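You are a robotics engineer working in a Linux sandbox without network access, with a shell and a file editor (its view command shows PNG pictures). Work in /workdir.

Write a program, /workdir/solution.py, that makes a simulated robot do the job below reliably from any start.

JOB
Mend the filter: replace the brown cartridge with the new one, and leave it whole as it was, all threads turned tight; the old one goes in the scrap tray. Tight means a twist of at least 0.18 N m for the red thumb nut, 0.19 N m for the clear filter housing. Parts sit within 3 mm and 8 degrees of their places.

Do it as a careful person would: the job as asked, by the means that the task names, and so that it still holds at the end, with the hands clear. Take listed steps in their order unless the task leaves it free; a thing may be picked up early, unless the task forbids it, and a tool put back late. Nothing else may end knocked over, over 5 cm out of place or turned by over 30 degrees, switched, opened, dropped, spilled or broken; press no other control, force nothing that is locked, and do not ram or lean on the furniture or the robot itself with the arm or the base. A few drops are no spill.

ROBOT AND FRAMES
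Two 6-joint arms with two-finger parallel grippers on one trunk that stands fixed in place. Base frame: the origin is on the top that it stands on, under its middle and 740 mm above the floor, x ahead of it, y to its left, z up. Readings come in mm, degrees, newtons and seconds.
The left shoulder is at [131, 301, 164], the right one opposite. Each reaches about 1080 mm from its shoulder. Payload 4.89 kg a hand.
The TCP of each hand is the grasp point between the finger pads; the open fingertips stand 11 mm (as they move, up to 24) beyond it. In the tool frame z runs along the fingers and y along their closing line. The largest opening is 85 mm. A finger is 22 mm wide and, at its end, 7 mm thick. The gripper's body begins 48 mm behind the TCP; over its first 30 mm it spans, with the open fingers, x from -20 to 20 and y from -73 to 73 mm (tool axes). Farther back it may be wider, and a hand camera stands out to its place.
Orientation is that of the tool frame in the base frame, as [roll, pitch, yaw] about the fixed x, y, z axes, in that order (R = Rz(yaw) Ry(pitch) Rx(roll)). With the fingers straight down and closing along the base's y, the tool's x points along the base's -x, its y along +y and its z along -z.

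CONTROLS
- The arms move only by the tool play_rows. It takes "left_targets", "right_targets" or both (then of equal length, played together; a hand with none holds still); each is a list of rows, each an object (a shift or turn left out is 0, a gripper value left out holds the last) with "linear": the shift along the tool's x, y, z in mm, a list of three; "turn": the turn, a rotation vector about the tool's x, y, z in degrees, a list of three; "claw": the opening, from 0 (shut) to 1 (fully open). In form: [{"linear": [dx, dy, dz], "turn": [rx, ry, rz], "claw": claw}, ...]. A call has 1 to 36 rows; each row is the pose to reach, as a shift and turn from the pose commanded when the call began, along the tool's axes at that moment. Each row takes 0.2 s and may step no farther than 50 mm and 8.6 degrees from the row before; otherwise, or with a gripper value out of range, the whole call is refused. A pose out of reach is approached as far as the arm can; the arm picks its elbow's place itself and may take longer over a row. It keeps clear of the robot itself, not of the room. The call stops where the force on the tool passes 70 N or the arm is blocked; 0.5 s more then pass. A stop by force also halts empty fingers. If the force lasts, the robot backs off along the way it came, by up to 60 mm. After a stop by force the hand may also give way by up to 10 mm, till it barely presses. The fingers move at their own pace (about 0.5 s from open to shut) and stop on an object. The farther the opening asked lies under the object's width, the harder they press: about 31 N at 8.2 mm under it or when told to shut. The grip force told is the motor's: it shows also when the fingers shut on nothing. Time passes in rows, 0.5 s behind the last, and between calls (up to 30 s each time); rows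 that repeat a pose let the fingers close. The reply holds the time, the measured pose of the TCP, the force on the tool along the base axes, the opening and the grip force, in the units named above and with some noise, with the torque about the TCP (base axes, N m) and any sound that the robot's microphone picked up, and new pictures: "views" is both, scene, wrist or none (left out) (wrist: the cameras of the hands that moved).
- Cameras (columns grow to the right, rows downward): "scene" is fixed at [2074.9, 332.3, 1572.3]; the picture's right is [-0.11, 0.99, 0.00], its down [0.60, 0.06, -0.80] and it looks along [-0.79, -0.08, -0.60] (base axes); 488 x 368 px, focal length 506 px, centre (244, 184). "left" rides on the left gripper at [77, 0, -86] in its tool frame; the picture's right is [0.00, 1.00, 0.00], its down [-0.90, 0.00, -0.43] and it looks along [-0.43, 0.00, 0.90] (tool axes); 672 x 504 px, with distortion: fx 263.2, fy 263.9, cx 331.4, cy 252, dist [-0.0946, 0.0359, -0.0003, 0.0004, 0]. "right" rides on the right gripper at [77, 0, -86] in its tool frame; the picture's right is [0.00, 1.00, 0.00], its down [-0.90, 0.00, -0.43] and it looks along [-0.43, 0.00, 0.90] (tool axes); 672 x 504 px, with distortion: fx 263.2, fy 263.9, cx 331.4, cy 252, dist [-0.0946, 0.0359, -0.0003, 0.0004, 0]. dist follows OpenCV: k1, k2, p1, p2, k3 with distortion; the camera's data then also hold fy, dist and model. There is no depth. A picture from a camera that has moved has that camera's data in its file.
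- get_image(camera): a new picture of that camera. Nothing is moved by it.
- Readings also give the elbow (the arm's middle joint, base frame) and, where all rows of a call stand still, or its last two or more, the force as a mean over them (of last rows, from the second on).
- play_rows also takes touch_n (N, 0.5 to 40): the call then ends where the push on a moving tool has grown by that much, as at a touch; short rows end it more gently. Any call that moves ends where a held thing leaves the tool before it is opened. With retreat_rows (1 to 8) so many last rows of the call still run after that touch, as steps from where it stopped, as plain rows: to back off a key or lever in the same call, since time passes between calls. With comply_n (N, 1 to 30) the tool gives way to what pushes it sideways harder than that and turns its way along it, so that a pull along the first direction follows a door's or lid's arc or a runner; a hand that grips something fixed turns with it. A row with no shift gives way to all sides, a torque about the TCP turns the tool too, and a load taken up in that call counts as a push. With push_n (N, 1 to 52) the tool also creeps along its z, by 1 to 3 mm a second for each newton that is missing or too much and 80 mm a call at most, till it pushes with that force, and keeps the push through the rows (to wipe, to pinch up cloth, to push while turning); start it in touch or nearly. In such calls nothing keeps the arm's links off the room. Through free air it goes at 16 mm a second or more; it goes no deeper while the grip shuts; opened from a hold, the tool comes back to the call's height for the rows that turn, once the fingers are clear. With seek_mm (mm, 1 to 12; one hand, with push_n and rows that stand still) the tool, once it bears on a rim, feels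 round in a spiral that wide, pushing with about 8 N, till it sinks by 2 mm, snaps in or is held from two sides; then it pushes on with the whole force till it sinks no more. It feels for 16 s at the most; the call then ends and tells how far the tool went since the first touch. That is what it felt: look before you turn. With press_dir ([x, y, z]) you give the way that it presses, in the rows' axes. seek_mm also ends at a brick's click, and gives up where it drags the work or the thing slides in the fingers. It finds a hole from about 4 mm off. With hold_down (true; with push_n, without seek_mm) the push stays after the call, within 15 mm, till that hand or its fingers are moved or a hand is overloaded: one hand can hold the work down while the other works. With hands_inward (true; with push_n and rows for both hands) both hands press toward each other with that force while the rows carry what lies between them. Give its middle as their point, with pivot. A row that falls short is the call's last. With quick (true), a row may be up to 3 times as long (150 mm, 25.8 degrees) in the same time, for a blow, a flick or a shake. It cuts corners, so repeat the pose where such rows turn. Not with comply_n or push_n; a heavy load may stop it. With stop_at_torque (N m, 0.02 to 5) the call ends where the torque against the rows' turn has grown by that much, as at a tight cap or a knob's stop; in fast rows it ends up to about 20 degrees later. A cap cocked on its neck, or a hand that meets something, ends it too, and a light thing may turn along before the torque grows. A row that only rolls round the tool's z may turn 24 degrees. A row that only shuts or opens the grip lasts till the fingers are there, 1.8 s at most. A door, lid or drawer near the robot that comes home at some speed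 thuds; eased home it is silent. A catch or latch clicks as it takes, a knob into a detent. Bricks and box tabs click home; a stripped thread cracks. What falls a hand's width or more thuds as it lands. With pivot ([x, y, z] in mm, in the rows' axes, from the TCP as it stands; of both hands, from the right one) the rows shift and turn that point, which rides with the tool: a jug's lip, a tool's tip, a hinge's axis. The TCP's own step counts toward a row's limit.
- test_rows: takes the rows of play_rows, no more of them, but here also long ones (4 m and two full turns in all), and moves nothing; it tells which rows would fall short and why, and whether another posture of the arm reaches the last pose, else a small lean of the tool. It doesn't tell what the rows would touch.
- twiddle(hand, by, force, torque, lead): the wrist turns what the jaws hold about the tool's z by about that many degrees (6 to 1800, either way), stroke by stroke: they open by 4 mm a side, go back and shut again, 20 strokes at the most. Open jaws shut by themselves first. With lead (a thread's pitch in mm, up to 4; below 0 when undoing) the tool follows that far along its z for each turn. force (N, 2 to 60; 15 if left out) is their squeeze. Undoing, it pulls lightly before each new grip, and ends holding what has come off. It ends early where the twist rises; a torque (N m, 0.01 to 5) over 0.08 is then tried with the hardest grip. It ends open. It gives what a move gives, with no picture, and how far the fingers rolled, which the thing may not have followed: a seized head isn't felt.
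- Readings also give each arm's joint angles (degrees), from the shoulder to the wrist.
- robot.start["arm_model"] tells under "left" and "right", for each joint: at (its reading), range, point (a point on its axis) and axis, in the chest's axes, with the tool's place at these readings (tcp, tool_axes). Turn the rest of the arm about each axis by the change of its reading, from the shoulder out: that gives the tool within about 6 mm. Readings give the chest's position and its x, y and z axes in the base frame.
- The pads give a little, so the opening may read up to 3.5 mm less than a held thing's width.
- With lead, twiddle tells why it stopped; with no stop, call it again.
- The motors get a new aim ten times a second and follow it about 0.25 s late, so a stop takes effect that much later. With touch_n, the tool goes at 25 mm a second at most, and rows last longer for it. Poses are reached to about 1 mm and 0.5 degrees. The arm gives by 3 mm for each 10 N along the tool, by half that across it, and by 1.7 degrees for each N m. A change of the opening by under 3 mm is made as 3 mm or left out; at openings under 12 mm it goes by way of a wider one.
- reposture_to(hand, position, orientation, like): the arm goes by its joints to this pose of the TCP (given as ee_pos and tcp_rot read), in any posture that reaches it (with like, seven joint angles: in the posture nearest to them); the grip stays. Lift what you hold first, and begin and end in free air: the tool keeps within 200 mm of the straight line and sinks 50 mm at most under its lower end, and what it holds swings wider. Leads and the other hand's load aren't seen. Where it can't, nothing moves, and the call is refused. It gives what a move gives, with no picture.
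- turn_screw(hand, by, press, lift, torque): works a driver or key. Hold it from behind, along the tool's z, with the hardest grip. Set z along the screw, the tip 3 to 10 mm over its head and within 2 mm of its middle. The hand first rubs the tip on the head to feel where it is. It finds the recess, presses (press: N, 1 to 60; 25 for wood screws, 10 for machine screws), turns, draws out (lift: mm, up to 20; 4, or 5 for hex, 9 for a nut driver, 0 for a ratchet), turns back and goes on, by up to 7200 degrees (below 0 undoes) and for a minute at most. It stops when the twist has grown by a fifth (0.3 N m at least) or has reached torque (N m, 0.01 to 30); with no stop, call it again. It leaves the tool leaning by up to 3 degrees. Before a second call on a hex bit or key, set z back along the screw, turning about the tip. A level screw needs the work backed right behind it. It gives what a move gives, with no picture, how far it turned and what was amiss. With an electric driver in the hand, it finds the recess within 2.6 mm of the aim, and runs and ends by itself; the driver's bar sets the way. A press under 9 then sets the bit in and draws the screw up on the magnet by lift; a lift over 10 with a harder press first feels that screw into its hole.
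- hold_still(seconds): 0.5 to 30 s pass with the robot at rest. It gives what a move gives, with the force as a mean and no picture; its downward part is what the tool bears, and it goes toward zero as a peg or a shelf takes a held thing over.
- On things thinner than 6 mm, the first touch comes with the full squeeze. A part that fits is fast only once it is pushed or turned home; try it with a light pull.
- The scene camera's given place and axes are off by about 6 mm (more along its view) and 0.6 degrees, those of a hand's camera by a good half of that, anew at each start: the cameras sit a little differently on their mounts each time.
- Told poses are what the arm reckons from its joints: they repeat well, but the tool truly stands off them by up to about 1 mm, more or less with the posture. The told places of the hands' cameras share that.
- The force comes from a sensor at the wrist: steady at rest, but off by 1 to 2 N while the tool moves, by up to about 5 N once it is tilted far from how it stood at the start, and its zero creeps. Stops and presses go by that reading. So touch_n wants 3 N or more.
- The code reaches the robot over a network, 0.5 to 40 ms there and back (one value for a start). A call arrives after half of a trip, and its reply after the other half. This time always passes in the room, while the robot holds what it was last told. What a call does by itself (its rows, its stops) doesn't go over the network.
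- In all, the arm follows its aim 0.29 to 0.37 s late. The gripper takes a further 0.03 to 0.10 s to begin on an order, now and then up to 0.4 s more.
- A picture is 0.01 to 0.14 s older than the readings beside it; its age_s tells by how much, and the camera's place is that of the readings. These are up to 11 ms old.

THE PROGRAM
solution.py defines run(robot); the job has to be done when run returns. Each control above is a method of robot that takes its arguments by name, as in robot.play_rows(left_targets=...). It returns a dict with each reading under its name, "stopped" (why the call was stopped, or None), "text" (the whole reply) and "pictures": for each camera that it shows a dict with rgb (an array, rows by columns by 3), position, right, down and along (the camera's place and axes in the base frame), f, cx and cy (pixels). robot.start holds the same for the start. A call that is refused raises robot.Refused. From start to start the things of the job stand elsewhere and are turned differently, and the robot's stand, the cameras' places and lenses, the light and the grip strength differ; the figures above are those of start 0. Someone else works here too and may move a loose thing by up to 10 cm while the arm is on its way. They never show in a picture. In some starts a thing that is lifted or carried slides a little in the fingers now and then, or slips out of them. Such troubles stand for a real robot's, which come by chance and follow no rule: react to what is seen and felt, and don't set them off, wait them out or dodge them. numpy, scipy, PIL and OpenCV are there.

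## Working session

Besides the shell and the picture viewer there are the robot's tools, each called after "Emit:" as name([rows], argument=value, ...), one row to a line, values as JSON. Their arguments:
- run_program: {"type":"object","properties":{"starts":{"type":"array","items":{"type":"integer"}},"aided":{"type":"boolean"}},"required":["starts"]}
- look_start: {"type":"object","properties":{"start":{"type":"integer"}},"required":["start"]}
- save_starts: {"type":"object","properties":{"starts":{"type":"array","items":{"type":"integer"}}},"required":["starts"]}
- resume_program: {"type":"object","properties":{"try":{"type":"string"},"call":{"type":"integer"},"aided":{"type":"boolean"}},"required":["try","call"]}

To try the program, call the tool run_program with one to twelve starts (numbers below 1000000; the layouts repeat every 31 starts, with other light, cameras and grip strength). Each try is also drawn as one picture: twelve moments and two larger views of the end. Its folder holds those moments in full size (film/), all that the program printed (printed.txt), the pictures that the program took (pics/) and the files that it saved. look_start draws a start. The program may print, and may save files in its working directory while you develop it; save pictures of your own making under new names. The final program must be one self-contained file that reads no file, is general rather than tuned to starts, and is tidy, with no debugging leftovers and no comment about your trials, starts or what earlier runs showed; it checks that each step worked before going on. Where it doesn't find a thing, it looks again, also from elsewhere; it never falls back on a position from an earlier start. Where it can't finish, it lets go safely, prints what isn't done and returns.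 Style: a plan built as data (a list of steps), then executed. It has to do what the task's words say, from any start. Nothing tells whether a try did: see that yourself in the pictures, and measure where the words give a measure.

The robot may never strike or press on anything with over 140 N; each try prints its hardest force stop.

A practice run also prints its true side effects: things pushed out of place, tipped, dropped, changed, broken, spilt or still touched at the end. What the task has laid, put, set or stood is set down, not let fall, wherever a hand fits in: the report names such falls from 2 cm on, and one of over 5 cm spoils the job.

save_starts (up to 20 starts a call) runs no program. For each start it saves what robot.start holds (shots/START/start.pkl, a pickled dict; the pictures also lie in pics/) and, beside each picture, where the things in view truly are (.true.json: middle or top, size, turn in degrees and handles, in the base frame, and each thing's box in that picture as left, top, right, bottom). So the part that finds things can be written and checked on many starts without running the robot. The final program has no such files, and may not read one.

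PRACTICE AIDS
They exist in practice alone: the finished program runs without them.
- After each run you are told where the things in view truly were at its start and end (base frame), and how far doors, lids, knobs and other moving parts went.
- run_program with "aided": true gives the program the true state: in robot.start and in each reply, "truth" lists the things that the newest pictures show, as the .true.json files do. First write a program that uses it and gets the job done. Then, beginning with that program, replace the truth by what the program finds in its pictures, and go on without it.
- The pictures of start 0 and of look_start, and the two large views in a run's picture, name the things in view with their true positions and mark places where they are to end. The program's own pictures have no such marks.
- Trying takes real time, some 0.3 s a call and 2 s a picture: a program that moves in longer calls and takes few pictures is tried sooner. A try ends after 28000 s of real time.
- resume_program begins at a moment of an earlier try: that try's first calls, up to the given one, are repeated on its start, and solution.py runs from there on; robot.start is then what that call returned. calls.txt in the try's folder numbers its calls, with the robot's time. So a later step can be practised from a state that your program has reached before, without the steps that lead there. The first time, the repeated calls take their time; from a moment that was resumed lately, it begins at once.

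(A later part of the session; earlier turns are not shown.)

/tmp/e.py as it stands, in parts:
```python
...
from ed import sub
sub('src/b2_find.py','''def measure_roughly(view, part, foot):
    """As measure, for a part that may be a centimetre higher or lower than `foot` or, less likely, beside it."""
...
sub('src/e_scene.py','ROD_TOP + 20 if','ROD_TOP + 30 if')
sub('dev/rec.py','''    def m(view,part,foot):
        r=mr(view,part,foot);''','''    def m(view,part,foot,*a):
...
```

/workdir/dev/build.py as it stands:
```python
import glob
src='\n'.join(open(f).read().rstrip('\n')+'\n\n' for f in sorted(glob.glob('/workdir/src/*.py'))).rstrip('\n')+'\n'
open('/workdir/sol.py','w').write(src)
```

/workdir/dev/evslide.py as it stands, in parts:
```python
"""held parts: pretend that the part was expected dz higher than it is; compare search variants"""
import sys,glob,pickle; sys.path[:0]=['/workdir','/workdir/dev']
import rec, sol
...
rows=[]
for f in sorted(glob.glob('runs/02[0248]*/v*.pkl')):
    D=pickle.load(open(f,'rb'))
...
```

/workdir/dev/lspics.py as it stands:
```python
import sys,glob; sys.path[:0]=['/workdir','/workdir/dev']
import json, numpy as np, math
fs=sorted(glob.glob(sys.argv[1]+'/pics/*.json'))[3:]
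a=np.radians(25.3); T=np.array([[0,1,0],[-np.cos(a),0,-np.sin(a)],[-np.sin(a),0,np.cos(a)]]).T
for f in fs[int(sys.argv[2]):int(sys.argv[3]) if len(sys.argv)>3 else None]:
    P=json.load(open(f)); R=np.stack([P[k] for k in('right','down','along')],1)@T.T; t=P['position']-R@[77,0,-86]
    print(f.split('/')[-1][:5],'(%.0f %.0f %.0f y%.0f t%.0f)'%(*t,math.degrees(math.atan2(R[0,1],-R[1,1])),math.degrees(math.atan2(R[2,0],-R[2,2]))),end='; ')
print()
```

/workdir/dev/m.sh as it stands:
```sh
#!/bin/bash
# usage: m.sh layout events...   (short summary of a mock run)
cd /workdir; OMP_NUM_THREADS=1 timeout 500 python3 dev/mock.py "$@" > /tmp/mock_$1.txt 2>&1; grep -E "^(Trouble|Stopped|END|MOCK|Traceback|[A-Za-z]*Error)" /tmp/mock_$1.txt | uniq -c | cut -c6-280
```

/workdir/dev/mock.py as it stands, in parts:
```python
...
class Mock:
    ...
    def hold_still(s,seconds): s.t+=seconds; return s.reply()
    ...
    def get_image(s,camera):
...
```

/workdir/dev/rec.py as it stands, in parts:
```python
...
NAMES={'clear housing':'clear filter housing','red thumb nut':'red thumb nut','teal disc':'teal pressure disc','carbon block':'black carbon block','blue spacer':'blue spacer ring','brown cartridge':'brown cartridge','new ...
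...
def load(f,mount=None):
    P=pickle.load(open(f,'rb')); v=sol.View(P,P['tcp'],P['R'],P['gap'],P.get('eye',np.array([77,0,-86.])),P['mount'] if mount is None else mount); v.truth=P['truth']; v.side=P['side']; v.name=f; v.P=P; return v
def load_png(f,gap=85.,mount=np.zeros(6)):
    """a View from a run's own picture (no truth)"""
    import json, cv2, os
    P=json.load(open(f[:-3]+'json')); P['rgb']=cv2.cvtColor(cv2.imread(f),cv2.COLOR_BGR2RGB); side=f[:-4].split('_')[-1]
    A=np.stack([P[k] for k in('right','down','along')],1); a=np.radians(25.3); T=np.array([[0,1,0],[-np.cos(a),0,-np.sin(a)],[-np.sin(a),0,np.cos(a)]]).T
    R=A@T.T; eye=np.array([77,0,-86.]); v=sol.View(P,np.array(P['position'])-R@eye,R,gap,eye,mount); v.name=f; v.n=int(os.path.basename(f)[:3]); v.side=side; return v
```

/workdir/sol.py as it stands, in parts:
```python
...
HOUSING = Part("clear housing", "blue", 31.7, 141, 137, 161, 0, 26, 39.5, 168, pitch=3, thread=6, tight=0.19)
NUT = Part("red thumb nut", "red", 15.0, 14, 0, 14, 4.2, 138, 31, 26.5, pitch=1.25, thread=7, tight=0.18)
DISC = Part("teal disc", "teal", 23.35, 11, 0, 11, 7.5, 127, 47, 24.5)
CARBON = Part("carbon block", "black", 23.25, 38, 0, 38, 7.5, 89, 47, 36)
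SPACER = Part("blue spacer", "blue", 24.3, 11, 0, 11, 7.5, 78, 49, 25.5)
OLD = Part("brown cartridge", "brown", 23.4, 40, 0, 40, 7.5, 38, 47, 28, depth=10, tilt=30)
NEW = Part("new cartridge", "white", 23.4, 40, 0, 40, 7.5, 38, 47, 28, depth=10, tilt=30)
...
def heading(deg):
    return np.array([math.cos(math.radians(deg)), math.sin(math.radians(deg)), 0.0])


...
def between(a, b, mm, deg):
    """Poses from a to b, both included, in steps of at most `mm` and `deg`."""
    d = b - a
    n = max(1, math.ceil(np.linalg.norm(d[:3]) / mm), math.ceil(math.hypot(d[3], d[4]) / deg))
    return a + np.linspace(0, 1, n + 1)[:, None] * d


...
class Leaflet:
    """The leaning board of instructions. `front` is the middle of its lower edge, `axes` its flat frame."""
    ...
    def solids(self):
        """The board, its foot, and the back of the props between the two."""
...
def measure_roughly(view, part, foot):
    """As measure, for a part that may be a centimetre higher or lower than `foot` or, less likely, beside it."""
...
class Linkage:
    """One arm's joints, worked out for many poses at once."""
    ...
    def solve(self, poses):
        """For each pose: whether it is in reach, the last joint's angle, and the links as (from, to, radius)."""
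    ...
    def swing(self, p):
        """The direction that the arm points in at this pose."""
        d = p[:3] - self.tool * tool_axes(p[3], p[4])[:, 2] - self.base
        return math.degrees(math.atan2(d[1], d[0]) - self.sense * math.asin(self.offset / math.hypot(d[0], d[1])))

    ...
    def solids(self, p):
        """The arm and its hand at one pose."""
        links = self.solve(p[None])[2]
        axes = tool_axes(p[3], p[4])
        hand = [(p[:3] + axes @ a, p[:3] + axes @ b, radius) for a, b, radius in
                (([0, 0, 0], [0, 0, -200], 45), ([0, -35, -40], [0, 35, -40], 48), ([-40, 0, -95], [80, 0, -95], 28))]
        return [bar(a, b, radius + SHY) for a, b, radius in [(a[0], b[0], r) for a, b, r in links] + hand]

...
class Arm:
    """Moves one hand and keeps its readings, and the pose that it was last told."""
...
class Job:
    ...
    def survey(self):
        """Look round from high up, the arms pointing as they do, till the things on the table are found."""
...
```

```bash
cd /workdir; export OMP_NUM_THREADS=1; sed -i "s#sub('src/#sub('#; s#sub('dev/#sub('../dev/#" /tmp/e.py; python3 /tmp/e.py; python3 dev/build.py; awk 'length>120' sol.py
cat > /tmp/t4.py <<'EOF'
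import sys,glob,pickle; sys.path[:0]=['/workdir','/workdir/dev']
import rec
from sol import *
np.set_printoptions(precision=1,suppress=True,linewidth=200)
print([(p.name,round(p.overlap)) for p in (HOUSING,NUT,DISC,CARBON,SPACER,OLD,NEW)])
for n in (281,283,286,292,295,298,314):
    for m in (0,-4):
        v=rec.load_png(f'runs/029_start318/pics/{n}_left.png',47,np.array([0,0,-m,0,0,0.]))
        foot=v.tcp+v.tool@OLD.held; r=measure_roughly(v,OLD,foot,OLD.overlap); print(n,m,r[0]-foot,round(r[1],2),end='   ')
    print()
P={p.name:p for p in (HOUSING,NUT,DISC,CARBON,SPACER,OLD,NEW)}
res={}
for f in sorted(glob.glob('runs/02[0248]*/v*.pkl')):
    D=pickle.load(open(f,'rb'))
    if not D.get('load') or D.get('held') is None: continue
    part=P[D['load']]
    if part not in (HOUSING,CARBON,OLD,NEW) or np.linalg.norm(D['held']-part.held)>1e-6 or abs(D['gap']-part.width)>3.5: continue
    v=rec.load(f); foot=v.tcp+v.tool@part.held
    a,b=measure_roughly(v,part,foot),measure_roughly(v,part,foot,part.overlap)
    res.setdefault(part.name,[]).append(b[0][2]-foot[2])
    if np.linalg.norm(a[0]-b[0])>1 or abs(b[0][2]-foot[2])>5:
        t=[t for t in v.truth or [] if t['name']==rec.NAMES[part.name]]
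        print(f,part.name,a[0]-foot,round(a[1],2),b[0]-foot,round(b[1],2),'true',t and np.subtract(t[0]['centre'],[0,0,part.height/2])-foot)
print({k:len(v) for k,v in res.items()})
EOF
timeout 560 python3 /tmp/t4.py
```

```text
[('clear housing', 15), ('red thumb nut', 11), ('teal disc', 8), ('carbon block', 23), ('blue spacer', 6), ('brown cartridge', 23), ('new cartridge', 23)]
281 0 [  1.2   1.5 -14. ] 0.52   281 -4 [  1.2   1.5 -19. ] 0.54   
283 0 [  1.5  -1.2 -14. ] 0.53   283 -4 [  1.5  -1.3 -19. ] 0.62   
286 0 [  1.4  -1.  -14. ] 0.47   286 -4 [  1.5  -1.  -19. ] 0.56   
292 0 [ -0.9  -1.3 -14. ] 0.32   292 -4 [ -0.8  -1.5 -19. ] 0.54   
295 0 [ -1.1  -1.5 -14. ] 0.57   295 -4 [ -1.   -1.4 -19. ] 0.61   
298 0 [ -1.2  -1.3 -14. ] 0.52   298 -4 [ -1.2  -1.  -19. ] 0.64   
314 0 [-1.3  1.3  0.2] 0.4   314 -4 [-1.1  1.3  0.8] 0.45   
{'clear housing': 47, 'carbon block': 49, 'brown cartridge': 22, 'new cartridge': 37}
```

```bash
cd /workdir; export OMP_NUM_THREADS=1; timeout 500 dev/m.sh 3 2>&1 | tail -12; cat /tmp/ps_1.txt | tail -n +19
```

```text
 1 END ['3'] t 635 pics 53 cpu 122 least room [37.7, 295, [86.0, -134.0, 39.0, 160.0, 0.0]] rise [-0.11, -0.07] [[0, 0, 26], [0, 0, 138], [0, 0, 127], [0, 0, 89], [0, 0, 78], [265, 195, 4], [0, 0, 38]]
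18 left [-31. -89.] idle swing -5->-90 stroke [330. 510.  31.] looks 7  rooms [20. 19. 51. 31. 37. 36. 51. 37. 21.] 11s
19 left [-10. -16.] idle swing 21->-0 stroke [ 40. 220.  36.] looks 7  rooms [48. 54. 48. 65. 35. 44. 47. 41. 23.] 10s
20 right [-55. -30.] idle swing -37->60 stroke [170. 350.  36.] looks 7  rooms [16. 52. 24. 64. 58. 37. 64. 44. 22.] 24s
21 right [-11. -10.] idle swing 22->60 stroke [160. 340.  36.] looks 5  rooms [43. 54. 69. 64. 48. 33. 43. 37. 23.] 17s
22 right [-14. -12.] idle swing 23->120 stroke [100. 280.  36.] looks 7  rooms [48. 54. 43. 64. 46. 47. 45. 36. 23.] 13s
23 left [-14. -20.] idle swing -34->-120 stroke [  0. 180.  36.] looks 6  rooms [49. 54. 35. 64. 43. 50. 39. 44. 23.] 13s
24 right [-119.  -13.] idle swing -7->90 stroke [ 80. 260.  36.] looks 7  rooms [50. 54. 37. 54. 37. 41. 41. 33. 21.] 16s
25 right [-26. -14.] idle swing 11->120 stroke [110. 290.  36.] looks 7  rooms [47. 44. 39. 34. 37. 41. 46. 41. 22.] 15s
26 right [-520.  -11.] idle swing 37->120 stroke [160. 340.  36.] looks 7  rooms [43. 54. 58. 64. 35. 43. 43. 42. 22.] 12s
27 left [-14. -18.] idle swing 5->-120 stroke [ 40. 220.  36.] looks 7  rooms [53. 54. 62. 64. 41. 47. 40. 35. 18.] 13s
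28 left [-12. -17.] idle swing 13->0 stroke [  0. 180.  36.] looks 7  rooms [52. 54. 37. 64. 43. 42. 55. 46. 22.] 18s
29 left [-10. -10.] idle swing 1->-90 stroke [ 40. 220.  36.] looks 7  rooms [53. 54. 56. 64. 44. 40. 42. 51. 22.] 18s
30 right [-13. -12.] idle swing 14->150 stroke [100. 280.  36.] looks 7  rooms [47. 54. 46. 58. 39. 37. 41. 55. 23.] 17s
```

```bash
cd /workdir; cp sol.py solution.py; cp sol.py keep/sol_v4.py
```

```text
(no output)
```

Emit:
run_program(starts=[344,334,321,322,323,324,325,326,327,328,329])

```text
start 344: the program ran to its end; ended at 929 s after 454 calls; force stops 0; side effects: none; picture: runs/030_start344/film.png
truly, at the start (base frame, mm): new cartridge middle [323.0, -72.0, 20.0], turned 74.0 degrees; blue spacer ring middle [226.0, -14.0, 83.0], turned 45.0 degrees; black carbon block middle [226.0, -14.0, 108.0], turned 45.0 degrees; teal pressure disc middle [226.0, -14.0, 132.0], turned 45.0 degrees; red thumb nut middle [226.0, -14.0, 145.0], turned 45.0 degrees; clear filter housing middle [226.0, -14.0, 107.0], turned 45.0 degrees; brown cartridge middle [226.0, -14.0, 58.0], turned 45.0 degrees; filter scrap top [490.0, 179.0, 4.0], turned 68.0 degrees; scrap tray middle [490.0, 179.0, 18.0], turned 68.0 degrees
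truly, at the end (base frame, mm): new cartridge middle [227.0, -14.0, 58.0], turned 55.0 degrees; blue spacer ring middle [227.0, -13.0, 83.0], turned 175.0 degrees; black carbon block middle [226.0, -15.0, 108.0], turned 105.0 degrees; teal pressure disc middle [227.0, -14.0, 132.0], turned 25.0 degrees; red thumb nut middle [226.0, -14.0, 145.0], turned 102.0 degrees; clear filter housing middle [226.0, -14.0, 107.0], turned -126.0 degrees; brown cartridge middle [488.0, 169.0, 24.0], turned 5.0 degrees; filter scrap top [490.0, 179.0, 4.0], turned 68.0 degrees
Done: look round
Done: measure the leaflet
Done: choose the working arm
Done: measure the filter
Done: unscrew the housing and set it aside
Done: measure the nut
Done: unscrew the nut and set it aside
Done: set the disc aside
Done: set the carbon block aside
Done: set the spacer aside
Done: put the brown cartridge in the scrap tray
Done: put the new cartridge on
Done: put the spacer back
Done: put the carbon block back
Done: put the disc back
Done: screw the nut on tight
Done: screw the housing on tight
Done: take the hand away

start 334: the program ran to its end; ended at 892 s after 449 calls; force stops 0; side effects: none; picture: runs/030_start334/film.png
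truly, at the start (base frame, mm): new cartridge middle [337.0, -162.0, 20.0], turned 104.0 degrees; blue spacer ring middle [262.0, -21.0, 83.0], turned 135.0 degrees; black carbon block middle [262.0, -21.0, 108.0], turned 135.0 degrees; teal pressure disc middle [262.0, -21.0, 132.0], turned 135.0 degrees; red thumb nut middle [262.0, -21.0, 145.0], turned 135.0 degrees; clear filter housing middle [262.0, -21.0, 107.0], turned 135.0 degrees; brown cartridge middle [262.0, -21.0, 58.0], turned 135.0 degrees; filter scrap top [12.0, 206.0, 4.0], turned 112.0 degrees; leaflet middle [171.0, -245.0, 133.0], turned 134.0 degrees
truly, at the end (base frame, mm): new cartridge middle [262.0, -21.0, 58.0], turned -16.0 degrees; blue spacer ring middle [262.0, -21.0, 83.0], turned 135.0 degrees; black carbon block middle [261.0, -21.0, 108.0], turned 135.0 degrees; teal pressure disc middle [262.0, -21.0, 132.0], turned 85.0 degrees; red thumb nut middle [262.0, -21.0, 145.0], turned 50.0 degrees; clear filter housing middle [262.0, -21.0, 107.0], turned 140.0 degrees; brown cartridge middle [7.0, 204.0, 24.0], turned 165.0 degrees; filter scrap top [12.0, 206.0, 4.0], turned 112.0 degrees; leaflet middle [174.0, -242.0, 133.0], turned 133.0 degrees
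Done: look round
Done: measure the leaflet
Done: choose the working arm
Done: measure the filter
Done: unscrew the housing and set it aside
Done: measure the nut
Done: unscrew the nut and set it aside
Done: set the disc aside
Done: set the carbon block aside
Done: set the spacer aside
Done: put the brown cartridge in the scrap tray
Done: put the new cartridge on
Done: put the spacer back
Done: put the carbon block back
Done: put the disc back
Done: screw the nut on tight
Done: screw the housing on tight
Done: take the hand away

start 321: the program ran to its end; ended at 929 s after 465 calls; force stops 0; side effects: none; picture: runs/030_start321/film.png
truly, at the start (base frame, mm): new cartridge middle [0.0, 187.0, 20.0], turned 136.0 degrees; blue spacer ring middle [130.0, 100.0, 83.0], turned -90.0 degrees; black carbon block middle [130.0, 100.0, 108.0], turned -90.0 degrees; teal pressure disc middle [130.0, 100.0, 132.0], turned -90.0 degrees; clear filter housing middle [130.0, 100.0, 107.0], turned -90.0 degrees; brown cartridge middle [130.0, 100.0, 58.0], turned -90.0 degrees; filter scrap top [30.0, -229.0, 4.0], turned -60.0 degrees; leaflet middle [468.0, 235.0, 133.0], turned -97.0 degrees
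truly, at the end (base frame, mm): new cartridge middle [130.0, 100.0, 58.0], turned 127.0 degrees; blue spacer ring middle [130.0, 100.0, 83.0], turned -99.0 degrees; black carbon block middle [131.0, 100.0, 108.0], turned -50.0 degrees; teal pressure disc middle [130.0, 100.0, 132.0], turned -150.0 degrees; clear filter housing middle [130.0, 100.0, 107.0], turned 100.0 degrees; brown cartridge middle [30.0, -227.0, 24.0], turned -120.0 degrees; filter scrap top [30.0, -229.0, 4.0], turned -60.0 degrees
Done: look round
Done: measure the leaflet
Done: choose the working arm
Done: measure the filter
Done: unscrew the housing and set it aside
Done: measure the nut
Done: unscrew the nut and set it aside
Done: set the disc aside
Done: set the carbon block aside
Done: set the spacer aside
Done: put the brown cartridge in the scrap tray
Done: put the new cartridge on
Done: put the spacer back
Done: put the carbon block back
Done: put the disc back
Done: screw the nut on tight
Trouble: what the hand held slipped out of it.
Done: screw the housing on tight
Done: take the hand away

start 322: the program crashed; ended at 23 s after 24 calls; force stops 0; side effects: none; picture: runs/030_start322/film.png
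truly, at the start (base frame, mm): new cartridge middle [53.0, -286.0, 20.0], turned -124.0 degrees; blue spacer ring middle [50.0, -120.0, 83.0], turned 45.0 degrees; black carbon block middle [50.0, -120.0, 108.0], turned 45.0 degrees; teal pressure disc middle [50.0, -120.0, 132.0], turned 45.0 degrees; clear filter housing middle [50.0, -120.0, 107.0], turned 45.0 degrees; brown cartridge middle [50.0, -120.0, 58.0], turned 45.0 degrees
truly, at the end (base frame, mm): new cartridge middle [53.0, -286.0, 20.0], turned -124.0 degrees; blue spacer ring middle [50.0, -120.0, 83.0], turned 45.0 degrees; black carbon block middle [50.0, -120.0, 108.0], turned 45.0 degrees; teal pressure disc middle [50.0, -120.0, 132.0], turned 45.0 degrees; clear filter housing middle [50.0, -120.0, 107.0], turned 45.0 degrees; brown cartridge middle [50.0, -120.0, 58.0], turned 45.0 degrees; filter scrap top [166.0, 89.0, 4.0], turned 34.0 degrees
Done: look round
Done: measure the leaflet
Traceback (most recent call last):
  File "solution.py", line 1628, in run
    job.perform(step, arguments)
    ~~~~~~~~~~~^^^^^^^^^^^^^^^^^
  File "solution.py", line 1573, in perform
    return step(self, *arguments)
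  File "solution.py", line 1229, in choose_arm
    options = [(*arrange(self.scene, worker, idle), worker, idle) for worker, idle in (self.arms, self.arms[::-1])]
                 ~~~~~~~^^^^^^^^^^^^^^^^^^^^^^^^^^
  File "solution.py", line 1068, in arrange
    swings = [linkage.swing(worker.told)] + [linkage.swing(pose(foot, 0)) for _, foot, _ in duties]
                                             ~~~~~~~~~~~~~^^^^^^^^^^^^^^^
  File "solution.py", line 696, in swing
    return math.degrees(math.atan2(d[1], d[0]) - self.sense * math.asin(self.offset / math.hypot(d[0], d[1])))
                                                              ~~~~~~~~~^^^^^^^^^^^^^^^^^^^^^^^^^^^^^^^^^^^^^^
ValueError: math domain error

start 323: the program ran to its end; ended at 906 s after 446 calls; force stops 0; side effects: none; picture: runs/030_start323/film.png
truly, at the start (base frame, mm): new cartridge middle [322.0, -12.0, 20.0], turned 29.0 degrees; blue spacer ring middle [191.0, 21.0, 83.0], turned 45.0 degrees; black carbon block middle [191.0, 21.0, 108.0], turned 45.0 degrees; teal pressure disc middle [191.0, 21.0, 132.0], turned 45.0 degrees; clear filter housing middle [191.0, 21.0, 107.0], turned 45.0 degrees; brown cartridge middle [191.0, 21.0, 58.0], turned 45.0 degrees; filter scrap top [398.0, 210.0, 4.0], turned 65.0 degrees; scrap tray middle [398.0, 210.0, 18.0], turned 65.0 degrees
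truly, at the end (base frame, mm): new cartridge middle [191.0, 21.0, 58.0], turned 9.0 degrees; blue spacer ring middle [191.0, 22.0, 83.0], turned 75.0 degrees; black carbon block middle [191.0, 22.0, 108.0], turned 55.0 degrees; teal pressure disc middle [191.0, 22.0, 132.0], turned 46.0 degrees; clear filter housing middle [191.0, 21.0, 107.0], turned 54.0 degrees; brown cartridge middle [399.0, 212.0, 24.0], turned 95.0 degrees; filter scrap top [398.0, 210.0, 4.0], turned 65.0 degrees
Done: look round
Done: measure the leaflet
Done: choose the working arm
Done: measure the filter
Done: unscrew the housing and set it aside
Done: measure the nut
Done: unscrew the nut and set it aside
Done: set the disc aside
Done: set the carbon block aside
Done: set the spacer aside
Done: put the brown cartridge in the scrap tray
Done: put the new cartridge on
Done: put the spacer back
Done: put the carbon block back
Done: put the disc back
Done: screw the nut on tight
Done: screw the housing on tight
Done: take the hand away

start 324: the program ran to its end; ended at 913 s after 456 calls; force stops 0; side effects: none; picture: runs/030_start324/film.png
truly, at the start (base frame, mm): new cartridge middle [214.0, 158.0, 20.0], turned 81.0 degrees; blue spacer ring middle [191.0, 21.0, 83.0], turned 45.0 degrees; black carbon block middle [191.0, 21.0, 108.0], turned 45.0 degrees; teal pressure disc middle [191.0, 21.0, 132.0], turned 45.0 degrees; red thumb nut middle [191.0, 21.0, 145.0], turned 45.0 degrees; clear filter housing middle [191.0, 21.0, 107.0], turned 45.0 degrees; brown cartridge middle [191.0, 21.0, 58.0], turned 45.0 degrees; filter scrap top [381.0, 220.0, 4.0], turned 76.0 degrees
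truly, at the end (base frame, mm): new cartridge middle [191.0, 21.0, 58.0], turned -172.0 degrees; blue spacer ring middle [191.0, 21.0, 83.0], turned 35.0 degrees; black carbon block middle [191.0, 22.0, 108.0], turned 45.0 degrees; teal pressure disc middle [191.0, 21.0, 132.0], turned 45.0 degrees; red thumb nut middle [191.0, 21.0, 145.0], turned 75.0 degrees; clear filter housing middle [191.0, 21.0, 107.0], turned -134.0 degrees; brown cartridge middle [381.0, 222.0, 24.0], turned 115.0 degrees; filter scrap top [381.0, 220.0, 4.0], turned 76.0 degrees
Done: look round
Done: measure the leaflet
Done: choose the working arm
Done: measure the filter
Done: unscrew the housing and set it aside
Done: measure the nut
Done: unscrew the nut and set it aside
Done: set the disc aside
Done: set the carbon block aside
Done: set the spacer aside
Done: put the brown cartridge in the scrap tray
Trouble: the new cartridge is not where it was.
Done: put the new cartridge on
Done: put the spacer back
Done: put the carbon block back
Done: put the disc back
Done: screw the nut on tight
Done: screw the housing on tight
Done: take the hand away

start 325: the program ran to its end; ended at 932 s after 447 calls; force stops 0; side effects: none; picture: runs/030_start325/film.png
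truly, at the start (base frame, mm): new cartridge middle [110.0, 271.0, 20.0], turned 10.0 degrees; clear filter housing middle [130.0, 100.0, 107.0], turned -90.0 degrees; filter scrap top [163.0, -107.0, 4.0], turned -62.0 degrees; leaflet middle [354.0, 319.0, 133.0], turned -70.0 degrees
truly, at the end (base frame, mm): new cartridge middle [130.0, 99.0, 58.0], turned -61.0 degrees; blue spacer ring middle [130.0, 100.0, 83.0], turned -81.0 degrees; black carbon block middle [130.0, 100.0, 108.0], turned -120.0 degrees; teal pressure disc middle [130.0, 100.0, 132.0], turned -60.0 degrees; clear filter housing middle [130.0, 100.0, 107.0], turned -81.0 degrees; brown cartridge middle [162.0, -110.0, 24.0], turned -141.0 degrees; filter scrap top [163.0, -107.0, 4.0], turned -62.0 degrees
Done: look round
Done: measure the leaflet
Done: choose the working arm
Done: measure the filter
Done: unscrew the housing and set it aside
Done: measure the nut
Done: unscrew the nut and set it aside
Done: set the disc aside
Done: set the carbon block aside
Done: set the spacer aside
Done: put the brown cartridge in the scrap tray
Done: put the new cartridge on
Done: put the spacer back
Done: put the carbon block back
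Done: put the disc back
Done: screw the nut on tight
Done: screw the housing on tight
Done: take the hand away

start 326: the program ran to its end; ended at 898 s after 453 calls; force stops 0; side effects: none; picture: runs/030_start326/film.png
truly, at the start (base frame, mm): new cartridge middle [164.0, -149.0, 20.0], turned 84.0 degrees; blue spacer ring middle [85.0, -85.0, 83.0], turned 45.0 degrees; black carbon block middle [85.0, -85.0, 108.0], turned 45.0 degrees; teal pressure disc middle [85.0, -85.0, 132.0], turned 45.0 degrees; clear filter housing middle [85.0, -85.0, 107.0], turned 45.0 degrees; brown cartridge middle [85.0, -85.0, 58.0], turned 45.0 degrees; filter scrap top [270.0, 196.0, 4.0], turned 30.0 degrees
truly, at the end (base frame, mm): new cartridge middle [85.0, -85.0, 58.0], turned 73.0 degrees; blue spacer ring middle [85.0, -84.0, 83.0], turned 125.0 degrees; black carbon block middle [85.0, -85.0, 108.0], turned 45.0 degrees; teal pressure disc middle [85.0, -85.0, 132.0], turned 45.0 degrees; clear filter housing middle [85.0, -85.0, 107.0], turned 54.0 degrees; brown cartridge middle [271.0, 205.0, 24.0], turned 25.0 degrees; filter scrap top [270.0, 196.0, 4.0], turned 30.0 degrees
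Done: look round
Done: measure the leaflet
Done: choose the working arm
Done: measure the filter
Done: unscrew the housing and set it aside
Done: measure the nut
Done: unscrew the nut and set it aside
Done: set the disc aside
Done: set the carbon block aside
Done: set the spacer aside
Done: put the brown cartridge in the scrap tray
Done: put the new cartridge on
Done: put the spacer back
Done: put the carbon block back
Done: put the disc back
Done: screw the nut on tight
Done: screw the housing on tight
Done: take the hand away

start 327: the program ran to its end; ended at 939 s after 456 calls; force stops 0; side effects: none; picture: runs/030_start327/film.png
truly, at the start (base frame, mm): new cartridge middle [112.0, 218.0, 20.0], turned 130.0 degrees; black carbon block middle [230.0, 100.0, 108.0], turned -90.0 degrees; clear filter housing middle [230.0, 100.0, 107.0], turned -90.0 degrees; filter scrap top [167.0, -145.0, 4.0], turned -101.0 degrees; leaflet middle [447.0, 390.0, 133.0], turned -97.0 degrees
truly, at the end (base frame, mm): blue spacer ring middle [230.0, 100.0, 83.0], turned -9.0 degrees; black carbon block middle [230.0, 99.0, 108.0], turned -61.0 degrees; teal pressure disc middle [230.0, 100.0, 132.0], turned -41.0 degrees; clear filter housing middle [230.0, 100.0, 107.0], turned 96.0 degrees; brown cartridge middle [169.0, -145.0, 24.0], turned 110.0 degrees; filter scrap top [167.0, -145.0, 4.0], turned -101.0 degrees
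Done: look round
Done: measure the leaflet
Done: choose the working arm
Done: measure the filter
Done: unscrew the housing and set it aside
Done: measure the nut
Done: unscrew the nut and set it aside
Done: set the disc aside
Done: set the carbon block aside
Done: set the spacer aside
Done: put the brown cartridge in the scrap tray
Done: put the new cartridge on
Trouble: the fingers did not close on the blue spacer.
Done: put the spacer back
Done: put the carbon block back
Done: put the disc back
Done: screw the nut on tight
Done: screw the housing on tight
Done: take the hand away

start 328: the program ran to its end; ended at 879 s after 450 calls; force stops 0; side effects: none; picture: runs/030_start328/film.png
truly, at the start (base frame, mm): new cartridge middle [295.0, -192.0, 20.0], turned -100.0 degrees; blue spacer ring middle [120.0, 0.0, 83.0], turned 90.0 degrees; black carbon block middle [120.0, 0.0, 108.0], turned 90.0 degrees; teal pressure disc middle [120.0, 0.0, 132.0], turned 90.0 degrees; red thumb nut middle [120.0, 0.0, 145.0], turned 90.0 degrees; clear filter housing middle [120.0, 0.0, 107.0], turned 90.0 degrees; brown cartridge middle [120.0, 0.0, 58.0], turned 90.0 degrees; filter scrap top [183.0, 258.0, 4.0], turned 89.0 degrees
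truly, at the end (base frame, mm): new cartridge middle [121.0, 0.0, 58.0], turned -59.0 degrees; blue spacer ring middle [119.0, 0.0, 83.0], turned -179.0 degrees; black carbon block middle [119.0, 0.0, 108.0], turned 91.0 degrees; teal pressure disc middle [120.0, -1.0, 132.0], turned -69.0 degrees; red thumb nut middle [120.0, 0.0, 145.0], turned 111.0 degrees; clear filter housing middle [120.0, 0.0, 107.0], turned -81.0 degrees; brown cartridge middle [183.0, 257.0, 24.0], turned 93.0 degrees; filter scrap top [183.0, 258.0, 4.0], turned 89.0 degrees
Done: look round
Done: measure the leaflet
Done: choose the working arm
Done: measure the filter
Done: unscrew the housing and set it aside
Done: measure the nut
Done: unscrew the nut and set it aside
Done: set the disc aside
Done: set the carbon block aside
Done: set the spacer aside
Done: put the brown cartridge in the scrap tray
Done: put the new cartridge on
Done: put the spacer back
Done: put the carbon block back
Done: put the disc back
Done: screw the nut on tight
Done: screw the housing on tight
Done: take the hand away

start 329: the program ran to its end; ended at 901 s after 451 calls; force stops 0; side effects: none; picture: runs/030_start329/film.png
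truly, at the start (base frame, mm): new cartridge middle [628.0, -15.0, 20.0], turned -81.0 degrees; blue spacer ring middle [420.0, 50.0, 83.0], turned 90.0 degrees; black carbon block middle [420.0, 50.0, 108.0], turned 90.0 degrees; teal pressure disc middle [420.0, 50.0, 132.0], turned 90.0 degrees; red thumb nut middle [420.0, 50.0, 145.0], turned 90.0 degrees; clear filter housing middle [420.0, 50.0, 107.0], turned 90.0 degrees; brown cartridge middle [420.0, 50.0, 58.0], turned 90.0 degrees; filter scrap top [449.0, 281.0, 4.0], turned 110.0 degrees; scrap tray middle [449.0, 281.0, 18.0], turned 110.0 degrees; leaflet middle [201.0, -102.0, 133.0], turned 80.0 degrees
truly, at the end (base frame, mm): new cartridge middle [420.0, 49.0, 58.0], turned -111.0 degrees; blue spacer ring middle [421.0, 50.0, 83.0], turned 62.0 degrees; black carbon block middle [420.0, 50.0, 108.0], turned 122.0 degrees; teal pressure disc middle [420.0, 50.0, 132.0], turned 110.0 degrees; red thumb nut middle [420.0, 50.0, 145.0], turned 68.0 degrees; clear filter housing middle [420.0, 50.0, 107.0], turned -83.0 degrees; brown cartridge middle [447.0, 280.0, 24.0], turned -169.0 degrees; filter scrap top [449.0, 281.0, 4.0], turned 110.0 degrees
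Done: look round
Done: measure the leaflet
Done: choose the working arm
Done: measure the filter
Done: unscrew the housing and set it aside
Done: measure the nut
Done: unscrew the nut and set it aside
Done: set the disc aside
Done: set the carbon block aside
Done: set the spacer aside
Done: put the brown cartridge in the scrap tray
Done: put the new cartridge on
Done: put the spacer back
Done: put the carbon block back
Done: put the disc back
Done: screw the nut on tight
Done: screw the housing on tight
Done: take the hand away
```

```bash
cd /workdir; export OMP_NUM_THREADS=1; cat dev/nudged.py; python3 dev/nudged.py runs/030_*; python3 dev/lspics.py runs/030_start334 0 60; ls runs/030_start334/film
```

```text
"""count textured points that shifted a little between the first and last film frame"""
import sys,glob,cv2,numpy as np
for d in sys.argv[1:]:
    fs=sorted(glob.glob(d+'/film/*.png')); a,b=cv2.imread(fs[0],0),cv2.imread(fs[-1],0)
    p=cv2.goodFeaturesToTrack(a,1500,0.01,4); q,ok,e=cv2.calcOpticalFlowPyrLK(a,b,p,None,winSize=(15,15),maxLevel=2)
    n=np.array([cv2.matchTemplate(cv2.getRectSubPix(a,(15,15),tuple(map(float,x[0]))),cv2.getRectSubPix(b,(15,15),tuple(map(float,y[0]))),cv2.TM_CCOEFF_NORMED)[0,0] for x,y in zip(p,q)])
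    s=np.linalg.norm(q-p,axis=2)[:,0]; g=(n>0.95)&(ok[:,0]>0); m=g&(s>0.45)
    print(d[5:],'%d/%d'%(m.sum(),g.sum()),*([np.median(p[m,0],0).round(),'%.1fpx'%np.median(s[m])] if m.sum()>8 else []),end=' | ')
030_start321 8/291 | 030_start322 6/413 | 030_start323 14/388 [350. 154.] 6.9px | 030_start324 28/404 [296. 114.] 12.4px | 030_start325 22/503 [255. 252.] 21.2px | 030_start326 24/429 [370. 234.] 4.3px | 030_start327 21/198 [201.  69.] 4.3px | 030_start328 23/575 [390. 144.] 1.7px | 030_start329 27/465 [239. 216.] 0.5px | 030_start334 190/589 [216. 192.] 1.2px | 030_start344 19/441 [294. 162.] 10.4px | 002_l (441 122 459 y-172 t5); 004_l (395 140 460 y-172 t5); 006_l (367 150 505 y-171 t5); 009_l (280 98 545 y-172 t50); 011_l (232 117 546 y-172 t50); 013_l (205 127 590 y-172 t50); 016_r (498 -218 460 y167 t5); 018_r (448 -225 461 y167 t5); 020_r (419 -230 505 y167 t5); 023_r (339 -179 545 y166 t50); 025_r (289 -186 545 y166 t50); 027_r (258 -191 590 y166 t50); 040_r (259 -20 332 y-100 t-0); 043_r (261 -21 371 y170 t20); 045_r (260 -22 332 y80 t-0); 048_r (259 -22 237 y80 t-0); 050_r (261 -21 251 y170 t25); 053_r (261 -22 237 y170 t-0); 055_r (260 -21 236 y-100 t-0); 096_r (443 -22 240 y-110 t-0); 102_r (442 -22 240 y-110 t-0); 104_r (261 -23 201 y-100 t-0); 107_r (261 -23 181 y-100 t-0); 110_r (262 -23 181 y80 t-0); 112_r (261 -23 201 y80 t-0); 212_r (342 77 98 y10 t-0); 218_r (342 77 97 y10 t-0); 229_r (202 138 96 y-20 t-0); 234_r (202 137 97 y-20 t-0); 243_r (301 158 108 y-30 t-0); 249_r (302 158 110 y-30 t-0); 260_r (402 158 97 y-40 t-0); 266_r (401 158 98 y-40 t-0); 275_r (12 203 113 y-170 t30); 280_r (13 203 112 y-170 t30); 284_r (337 -156 107 y-80 t30); 293_r (267 -24 218 y160 t30); 297_r (268 -25 76 y160 t30); 301_r (402 159 97 y-180 t0); 309_r (262 -22 207 y-180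 t-0); 313_r (263 -22 105 y-180 t-0); 318_r (304 156 107 y160 t-0); 326_r (262 -22 217 y150 t-0); 330_r (263 -23 126 y150 t-0); 334_r (203 136 95 y160 t-0); 342_r (262 -22 206 y140 t-0); 346_r (261 -22 153 y140 t0); 351_r (342 75 98 y80 t-0); 359_r (262 -23 208 y80 t-0); 448_r (263 -22 166 y-130 t-0); 451_r (440 -21 239 y-140 t-0); 459_r (262 -22 349 y-130 t-0); 497_r (262 -22 196 y-118 t-0); 
00_0s.png
01_35s.png
02_86s.png
03_108s.png
04_159s.png
05_204s.png
06_284s.png
07_355s.png
08_497s.png
09_627s.png
10_821s.png
11_892s.png
```

View /workdir/runs/030_start334/film.png

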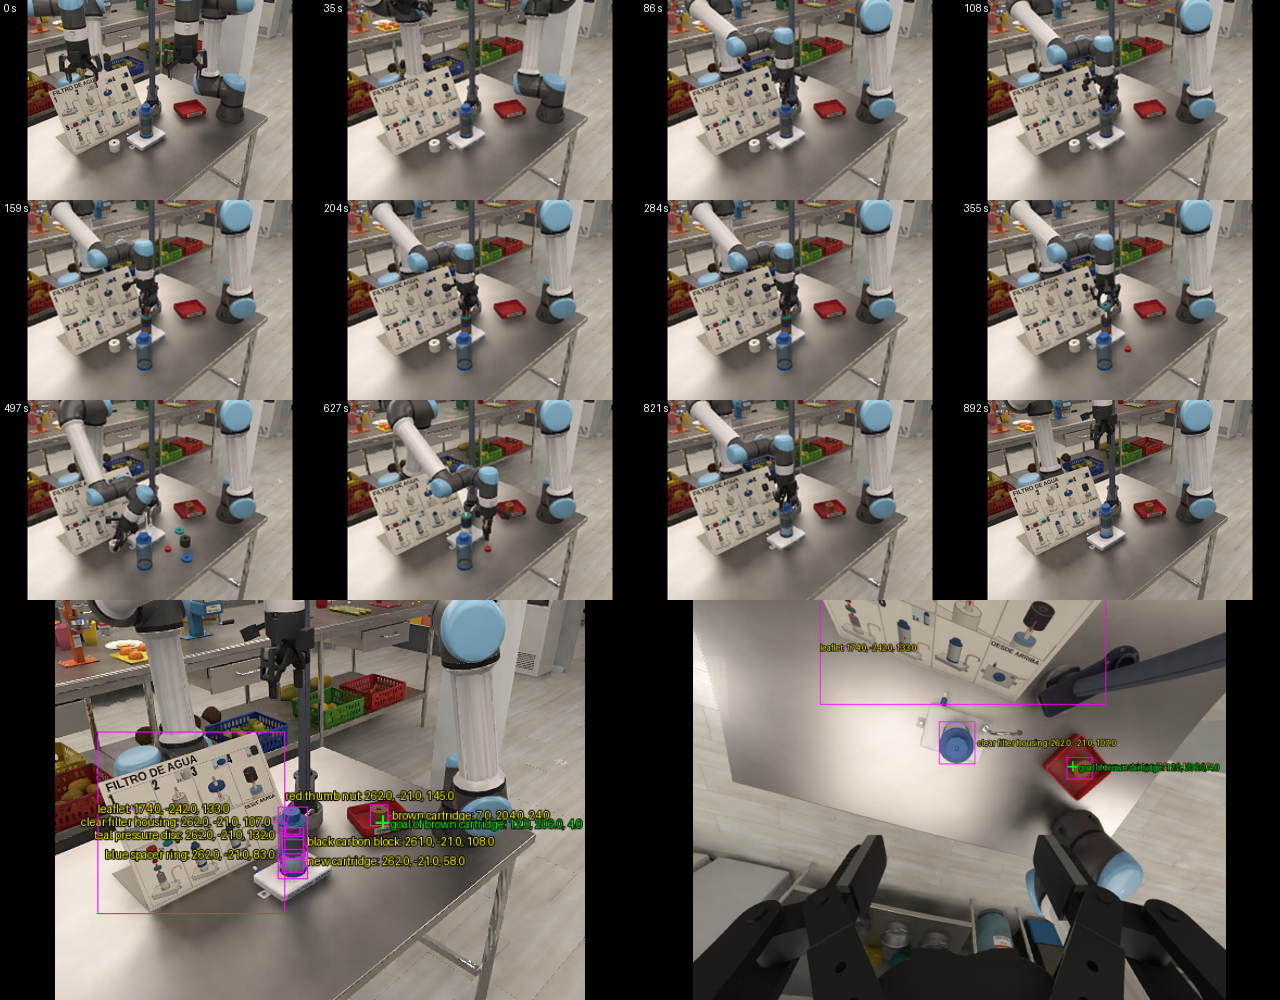

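```bash
cd /workdir; export OMP_NUM_THREADS=1; cat > /tmp/t5.py <<'EOF'
import sys,glob,cv2,numpy as np
d=sys.argv[1]; fs=sorted(glob.glob(d+'/film/*.png')); a=cv2.imread(fs[0],0); print(a.shape)
m=np.zeros_like(a); m[150:260,60:200]=255
p=cv2.goodFeaturesToTrack(a,300,0.02,4,mask=m)
for f in fs:
    b=cv2.imread(f,0); q,ok,e=cv2.calcOpticalFlowPyrLK(a,b,p,None,winSize=(15,15),maxLevel=2)
    g=(ok[:,0]>0)&(e[:,0]<10); print(f.split('/')[-1],g.sum(),np.median((q-p)[g,0],0).round(2))
EOF
python3 /tmp/t5.py runs/030_start334; ls -d runs/*start{303,24,86,117,148,179,210,241,272} 2>/dev/null
```

```text
(400, 640)
00_0s.png 153 [0. 0.]
01_35s.png 26 [0.51 0.58]
02_86s.png 37 [0.67 0.63]
03_108s.png 38 [0.65 0.62]
04_159s.png 39 [0.65 0.63]
05_204s.png 38 [0.64 0.63]
06_284s.png 39 [0.64 0.63]
07_355s.png 38 [0.71 0.63]
08_497s.png 26 [0.25 0.48]
09_627s.png 39 [0.61 0.56]
10_821s.png 38 [0.65 0.59]
11_892s.png 95 [0.26 0.18]
runs/015_start86
runs/017_start24
runs/018_start24
runs/025_start303
runs/026_start303
runs/028_start303
```

```bash
cd /workdir; export OMP_NUM_THREADS=1; head -34 runs/030_start334/calls.txt | tr '\n' ';'; echo; cat dev/stub_leaf.py; cat > /tmp/t6.py <<'EOF'
import sys,glob,pickle; sys.path[:0]=['/workdir','/workdir/dev']
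import rec
from sol import *
np.set_printoptions(precision=1,suppress=True,linewidth=200)
st=pickle.load(open('shots/24/start.pkl','rb')); K=Linkage(st,'right')
L=Leaflet(np.array([171,-245,0.])-96.5*heading(134+90),134,210,True)
def P(v): return np.r_[v.tcp,math.degrees(math.atan2(v.tool[0,1],-v.tool[1,1]))%360,math.degrees(math.atan2(v.tool[2,0],-v.tool[2,2]))]
def rooms(p):
    links=K.solve(p[None])[2]
    return np.array([[ (s(a[0]+np.linspace(0,1,30)[:,None]*(b[0]-a[0]))-r).min() for s in L.solids()] for a,b,r in links[:3]]).ravel()
for d in ('030_start334','025_start303','018_start24'):
    ps=[P(rec.load_png(f)) for f in sorted(glob.glob(f'runs/{d}/pics/*_right.png'))[:8]]
    print(d)
    for a,b in zip(ps,ps[1:]):
        W=between(a,b,10,3); sw=[K.swing(p) for p in W]; print('  ',a,'swing %.1f (%.1f..%.1f)'%(sw[0],min(sw),max(sw)),rooms(a))
EOF
python3 /tmp/t6.py
```

```text
1 1.5 s play_rows;2 1.5 s get_image;3 3.1 s play_rows;4 3.1 s get_image;5 4.7 s play_rows;6 4.7 s get_image;7 7.5 s play_rows;8 7.5 s get_image;9 9.1 s play_rows;10 9.1 s get_image;11 10.6 s play_rows;12 10.7 s get_image;13 12.8 s play_rows;14 12.9 s get_image;15 14.4 s play_rows;16 14.5 s get_image;17 16.1 s play_rows;18 16.1 s get_image;19 18.9 s play_rows;20 18.9 s get_image;21 20.5 s play_rows;22 20.5 s get_image;23 22.1 s play_rows;24 22.1 s get_image;25 35.3 s play_rows;26 37.1 s play_rows;27 39.0 s play_rows;28 40.8 s play_rows;29 42.6 s play_rows;30 44.5 s play_rows;31 46.2 s play_rows;32 47.1 s play_rows;33 50.9 s play_rows;34 51.0 s get_image;
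import sys; sys.path[:0]=['/workdir','/workdir/dev']
import rec, sol, numpy as np
def run(robot):
    del sol.PLAN[3:]
    play=sol.Arm.play
    def pl(self,poses,*a,**k):
        r=play(self,poses,*a,**k)
        rep=robot.get_image(camera='scene'); t=[t for t in rep['truth'] if t['name']=='leaflet']
        print('      LEAF',self.side,'swing %.0f'%self.linkage.swing(self.told),t and (t[0]['centre'],t[0]['yaw'],t[0]['tilt']))
        return r
    sol.Arm.play=pl
    rec.logged(robot)
030_start334
   [ 412.8 -237.7  388.2  180.    -0.1] swing 7.6 (7.6..7.8) [118.1  37.   48.1  40.6  96.4   7.4  49.  113.5  32.5]
   [ 497.6 -218.2  460.   166.5    4.9] swing 7.7 (7.6..7.7) [118.1  37.   48.1  40.8  96.4   7.5  27.8 113.5  32.6]
   [ 448.  -225.4  460.5  166.5    4.8] swing 7.6 (7.6..7.6) [118.1  37.   48.1  40.7  96.4   7.4  36.8 113.5  32.5]
   [ 418.6 -229.8  505.4  166.5    4.8] swing 7.6 (7.3..7.7) [118.1  37.   48.1  40.5  96.4   7.3  38.6 113.5  32.4]
   [ 338.6 -179.2  545.4  166.3   49.8] swing 7.7 (7.7..7.7) [118.1  37.   48.1  40.8  96.4   7.6  15.2 113.5  32.6]
   [ 288.5 -186.1  544.8  166.3   49.8] swing 7.7 (7.6..7.7) [118.1  37.   48.1  40.7  96.4   7.5  25.7 113.5  32.6]
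   [ 258.4 -190.7  590.2  166.3   49.7] swing 7.6 (7.6..46.0) [118.1  37.   48.1  40.6  96.4   7.4  26.  113.5  32.5]
025_start303
   [ 442.4 -174.7  394.6  180.    -0.5] swing 15.6 (15.6..15.7) [118.1  37.   48.1  56.8  98.9  24.7  56.  116.6  48. ]
   [ 465.8 -158.3  460.6  169.8    4.8] swing 15.6 (15.6..15.7) [118.1  37.   48.1  56.8  98.9  24.7  43.8 116.6  48. ]
   [ 417.1 -171.6  461.   169.8    4.8] swing 15.7 (15.6..15.7) [118.1  37.   48.1  56.9  99.   24.8  53.7 116.6  48.1]
   [ 388.5 -180.   505.6  169.8    4.8] swing 15.6 (15.2..15.6) [118.1  37.   48.1  56.8  98.9  24.7  55.7 116.6  48. ]
   [ 303.8 -129.   546.   169.6   49.6] swing 15.6 (15.5..15.6) [118.1  37.   48.1  56.8  98.9  24.7  30.5 116.6  48. ]
   [ 256.3 -142.9  544.9  169.6   49.6] swing 15.5 (15.5..15.6) [118.1  37.   48.1  56.6  98.9  24.5  41.9 116.5  47.8]
018_start24
   [ 424.8 -211.8  386.8  179.9   -0.2] swing 11.1 (11.1..11.3) [118.1  37.   48.1  47.6  97.2  14.8  52.6 114.6  39.1]
   [ 485.7 -191.7  460.6  167.7    4.6] swing 11.2 (11.2..11.2) [118.1  37.   48.1  47.6  97.2  14.9  34.7 114.6  39.2]
   [ 436.7 -200.9  460.3  167.8    4.5] swing 11.2 (11.1..11.2) [118.1  37.   48.1  47.8  97.3  15.1  44.2 114.7  39.3]
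   [ 406.7 -206.8  505.1  167.8    5. ] swing 11.1 (10.7..11.2) [118.1  37.   48.1  47.5  97.2  14.8  45.7 114.6  39.1]
   [ 325.1 -156.4  546.4  167.8   49.7] swing 11.2 (11.2..11.2) [118.1  37.   48.1  47.7  97.2  14.9  21.5 114.6  39.2]
   [ 276.2 -166.2  545.1  167.8   49.7] swing 11.2 (11.1..11.2) [118.1  37.   48.1  47.6  97.2  14.9  32.4 114.6  39.2]
```

```bash
cd /workdir; cat > solution.py <<'EOF'
import sys; sys.path[:0]=['/workdir','/workdir/dev']
import sol, numpy as np
def run(robot):
    def leaf(tag):
        rep=robot.get_image(camera='scene'); t=[t for t in rep['truth'] if t['name']=='leaflet']
        print(tag,t and (t[0]['centre'],t[0]['yaw'],t[0]['tilt']))
    leaf('start'); robot.hold_still(seconds=3); leaf('rest')
    play=sol.Arm.play
    def pl(self,poses,*a,**k):
        r=play(self,poses,*a,**k)
        if self.side=='right': leaf('%s %s'%(np.round(self.told),np.round(self.robot.hold_still(seconds=0.5)['right_joint angles'],1)))
        return r
    sol.Arm.play=pl
    sol.Job(robot).survey()
EOF
```

```text
(no output)
```

Emit:
run_program(starts=[334], aided=true)

```text
start 334: the program ran to its end; ended at 33 s after 39 calls; force stops 0; side effects: none; picture: runs/031_start334/film.png
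truly, at the start (base frame, mm): new cartridge middle [337.0, -162.0, 20.0], turned 104.0 degrees; blue spacer ring middle [262.0, -21.0, 83.0], turned 135.0 degrees; black carbon block middle [262.0, -21.0, 108.0], turned 135.0 degrees; teal pressure disc middle [262.0, -21.0, 132.0], turned 135.0 degrees; red thumb nut middle [262.0, -21.0, 145.0], turned 135.0 degrees; clear filter housing middle [262.0, -21.0, 107.0], turned 135.0 degrees; brown cartridge middle [262.0, -21.0, 58.0], turned 135.0 degrees; filter scrap top [12.0, 206.0, 4.0], turned 112.0 degrees; leaflet middle [171.0, -245.0, 133.0], turned 134.0 degrees
truly, at the end (base frame, mm): new cartridge middle [337.0, -162.0, 20.0], turned 104.0 degrees; blue spacer ring middle [262.0, -21.0, 83.0], turned 135.0 degrees; black carbon block middle [262.0, -21.0, 108.0], turned 135.0 degrees; teal pressure disc middle [262.0, -21.0, 132.0], turned 135.0 degrees; red thumb nut middle [262.0, -21.0, 145.0], turned 135.0 degrees; clear filter housing middle [262.0, -21.0, 107.0], turned 135.0 degrees; brown cartridge middle [262.0, -21.0, 58.0], turned 135.0 degrees; filter scrap top [12.0, 206.0, 4.0], turned 112.0 degrees
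start ([171.0, -245.0, 133.0], 134.0, 0)
rest ([171.0, -245.0, 133.0], 134.0, 0)
[ 497. -217.  459.  166.    5.] [ 7.9  1.   0.  71.3 67.5 88.3 21.1] []
[ 447. -224.  459.  166.    5.] [ 7.9 -5.7  0.  77.6 67.2 88.3 21.7] []
[ 418. -228.  504.  166.    5.] [ 7.8 -7.3  0.  72.  60.  88.3 21.6] []
[ 337. -178.  544.  166.   50.] [ 7.8  9.6  0.  51.1 12.9 73.8 14.1] []
[ 288. -185.  544.  166.   50.] [ 7.8  2.3  0.  59.4 13.9 73.8 14.1] []
[ 258. -189.  589.  166.   50.] [ 7.8  2.   0.  52.   6.2 73.8 14.1] []
```

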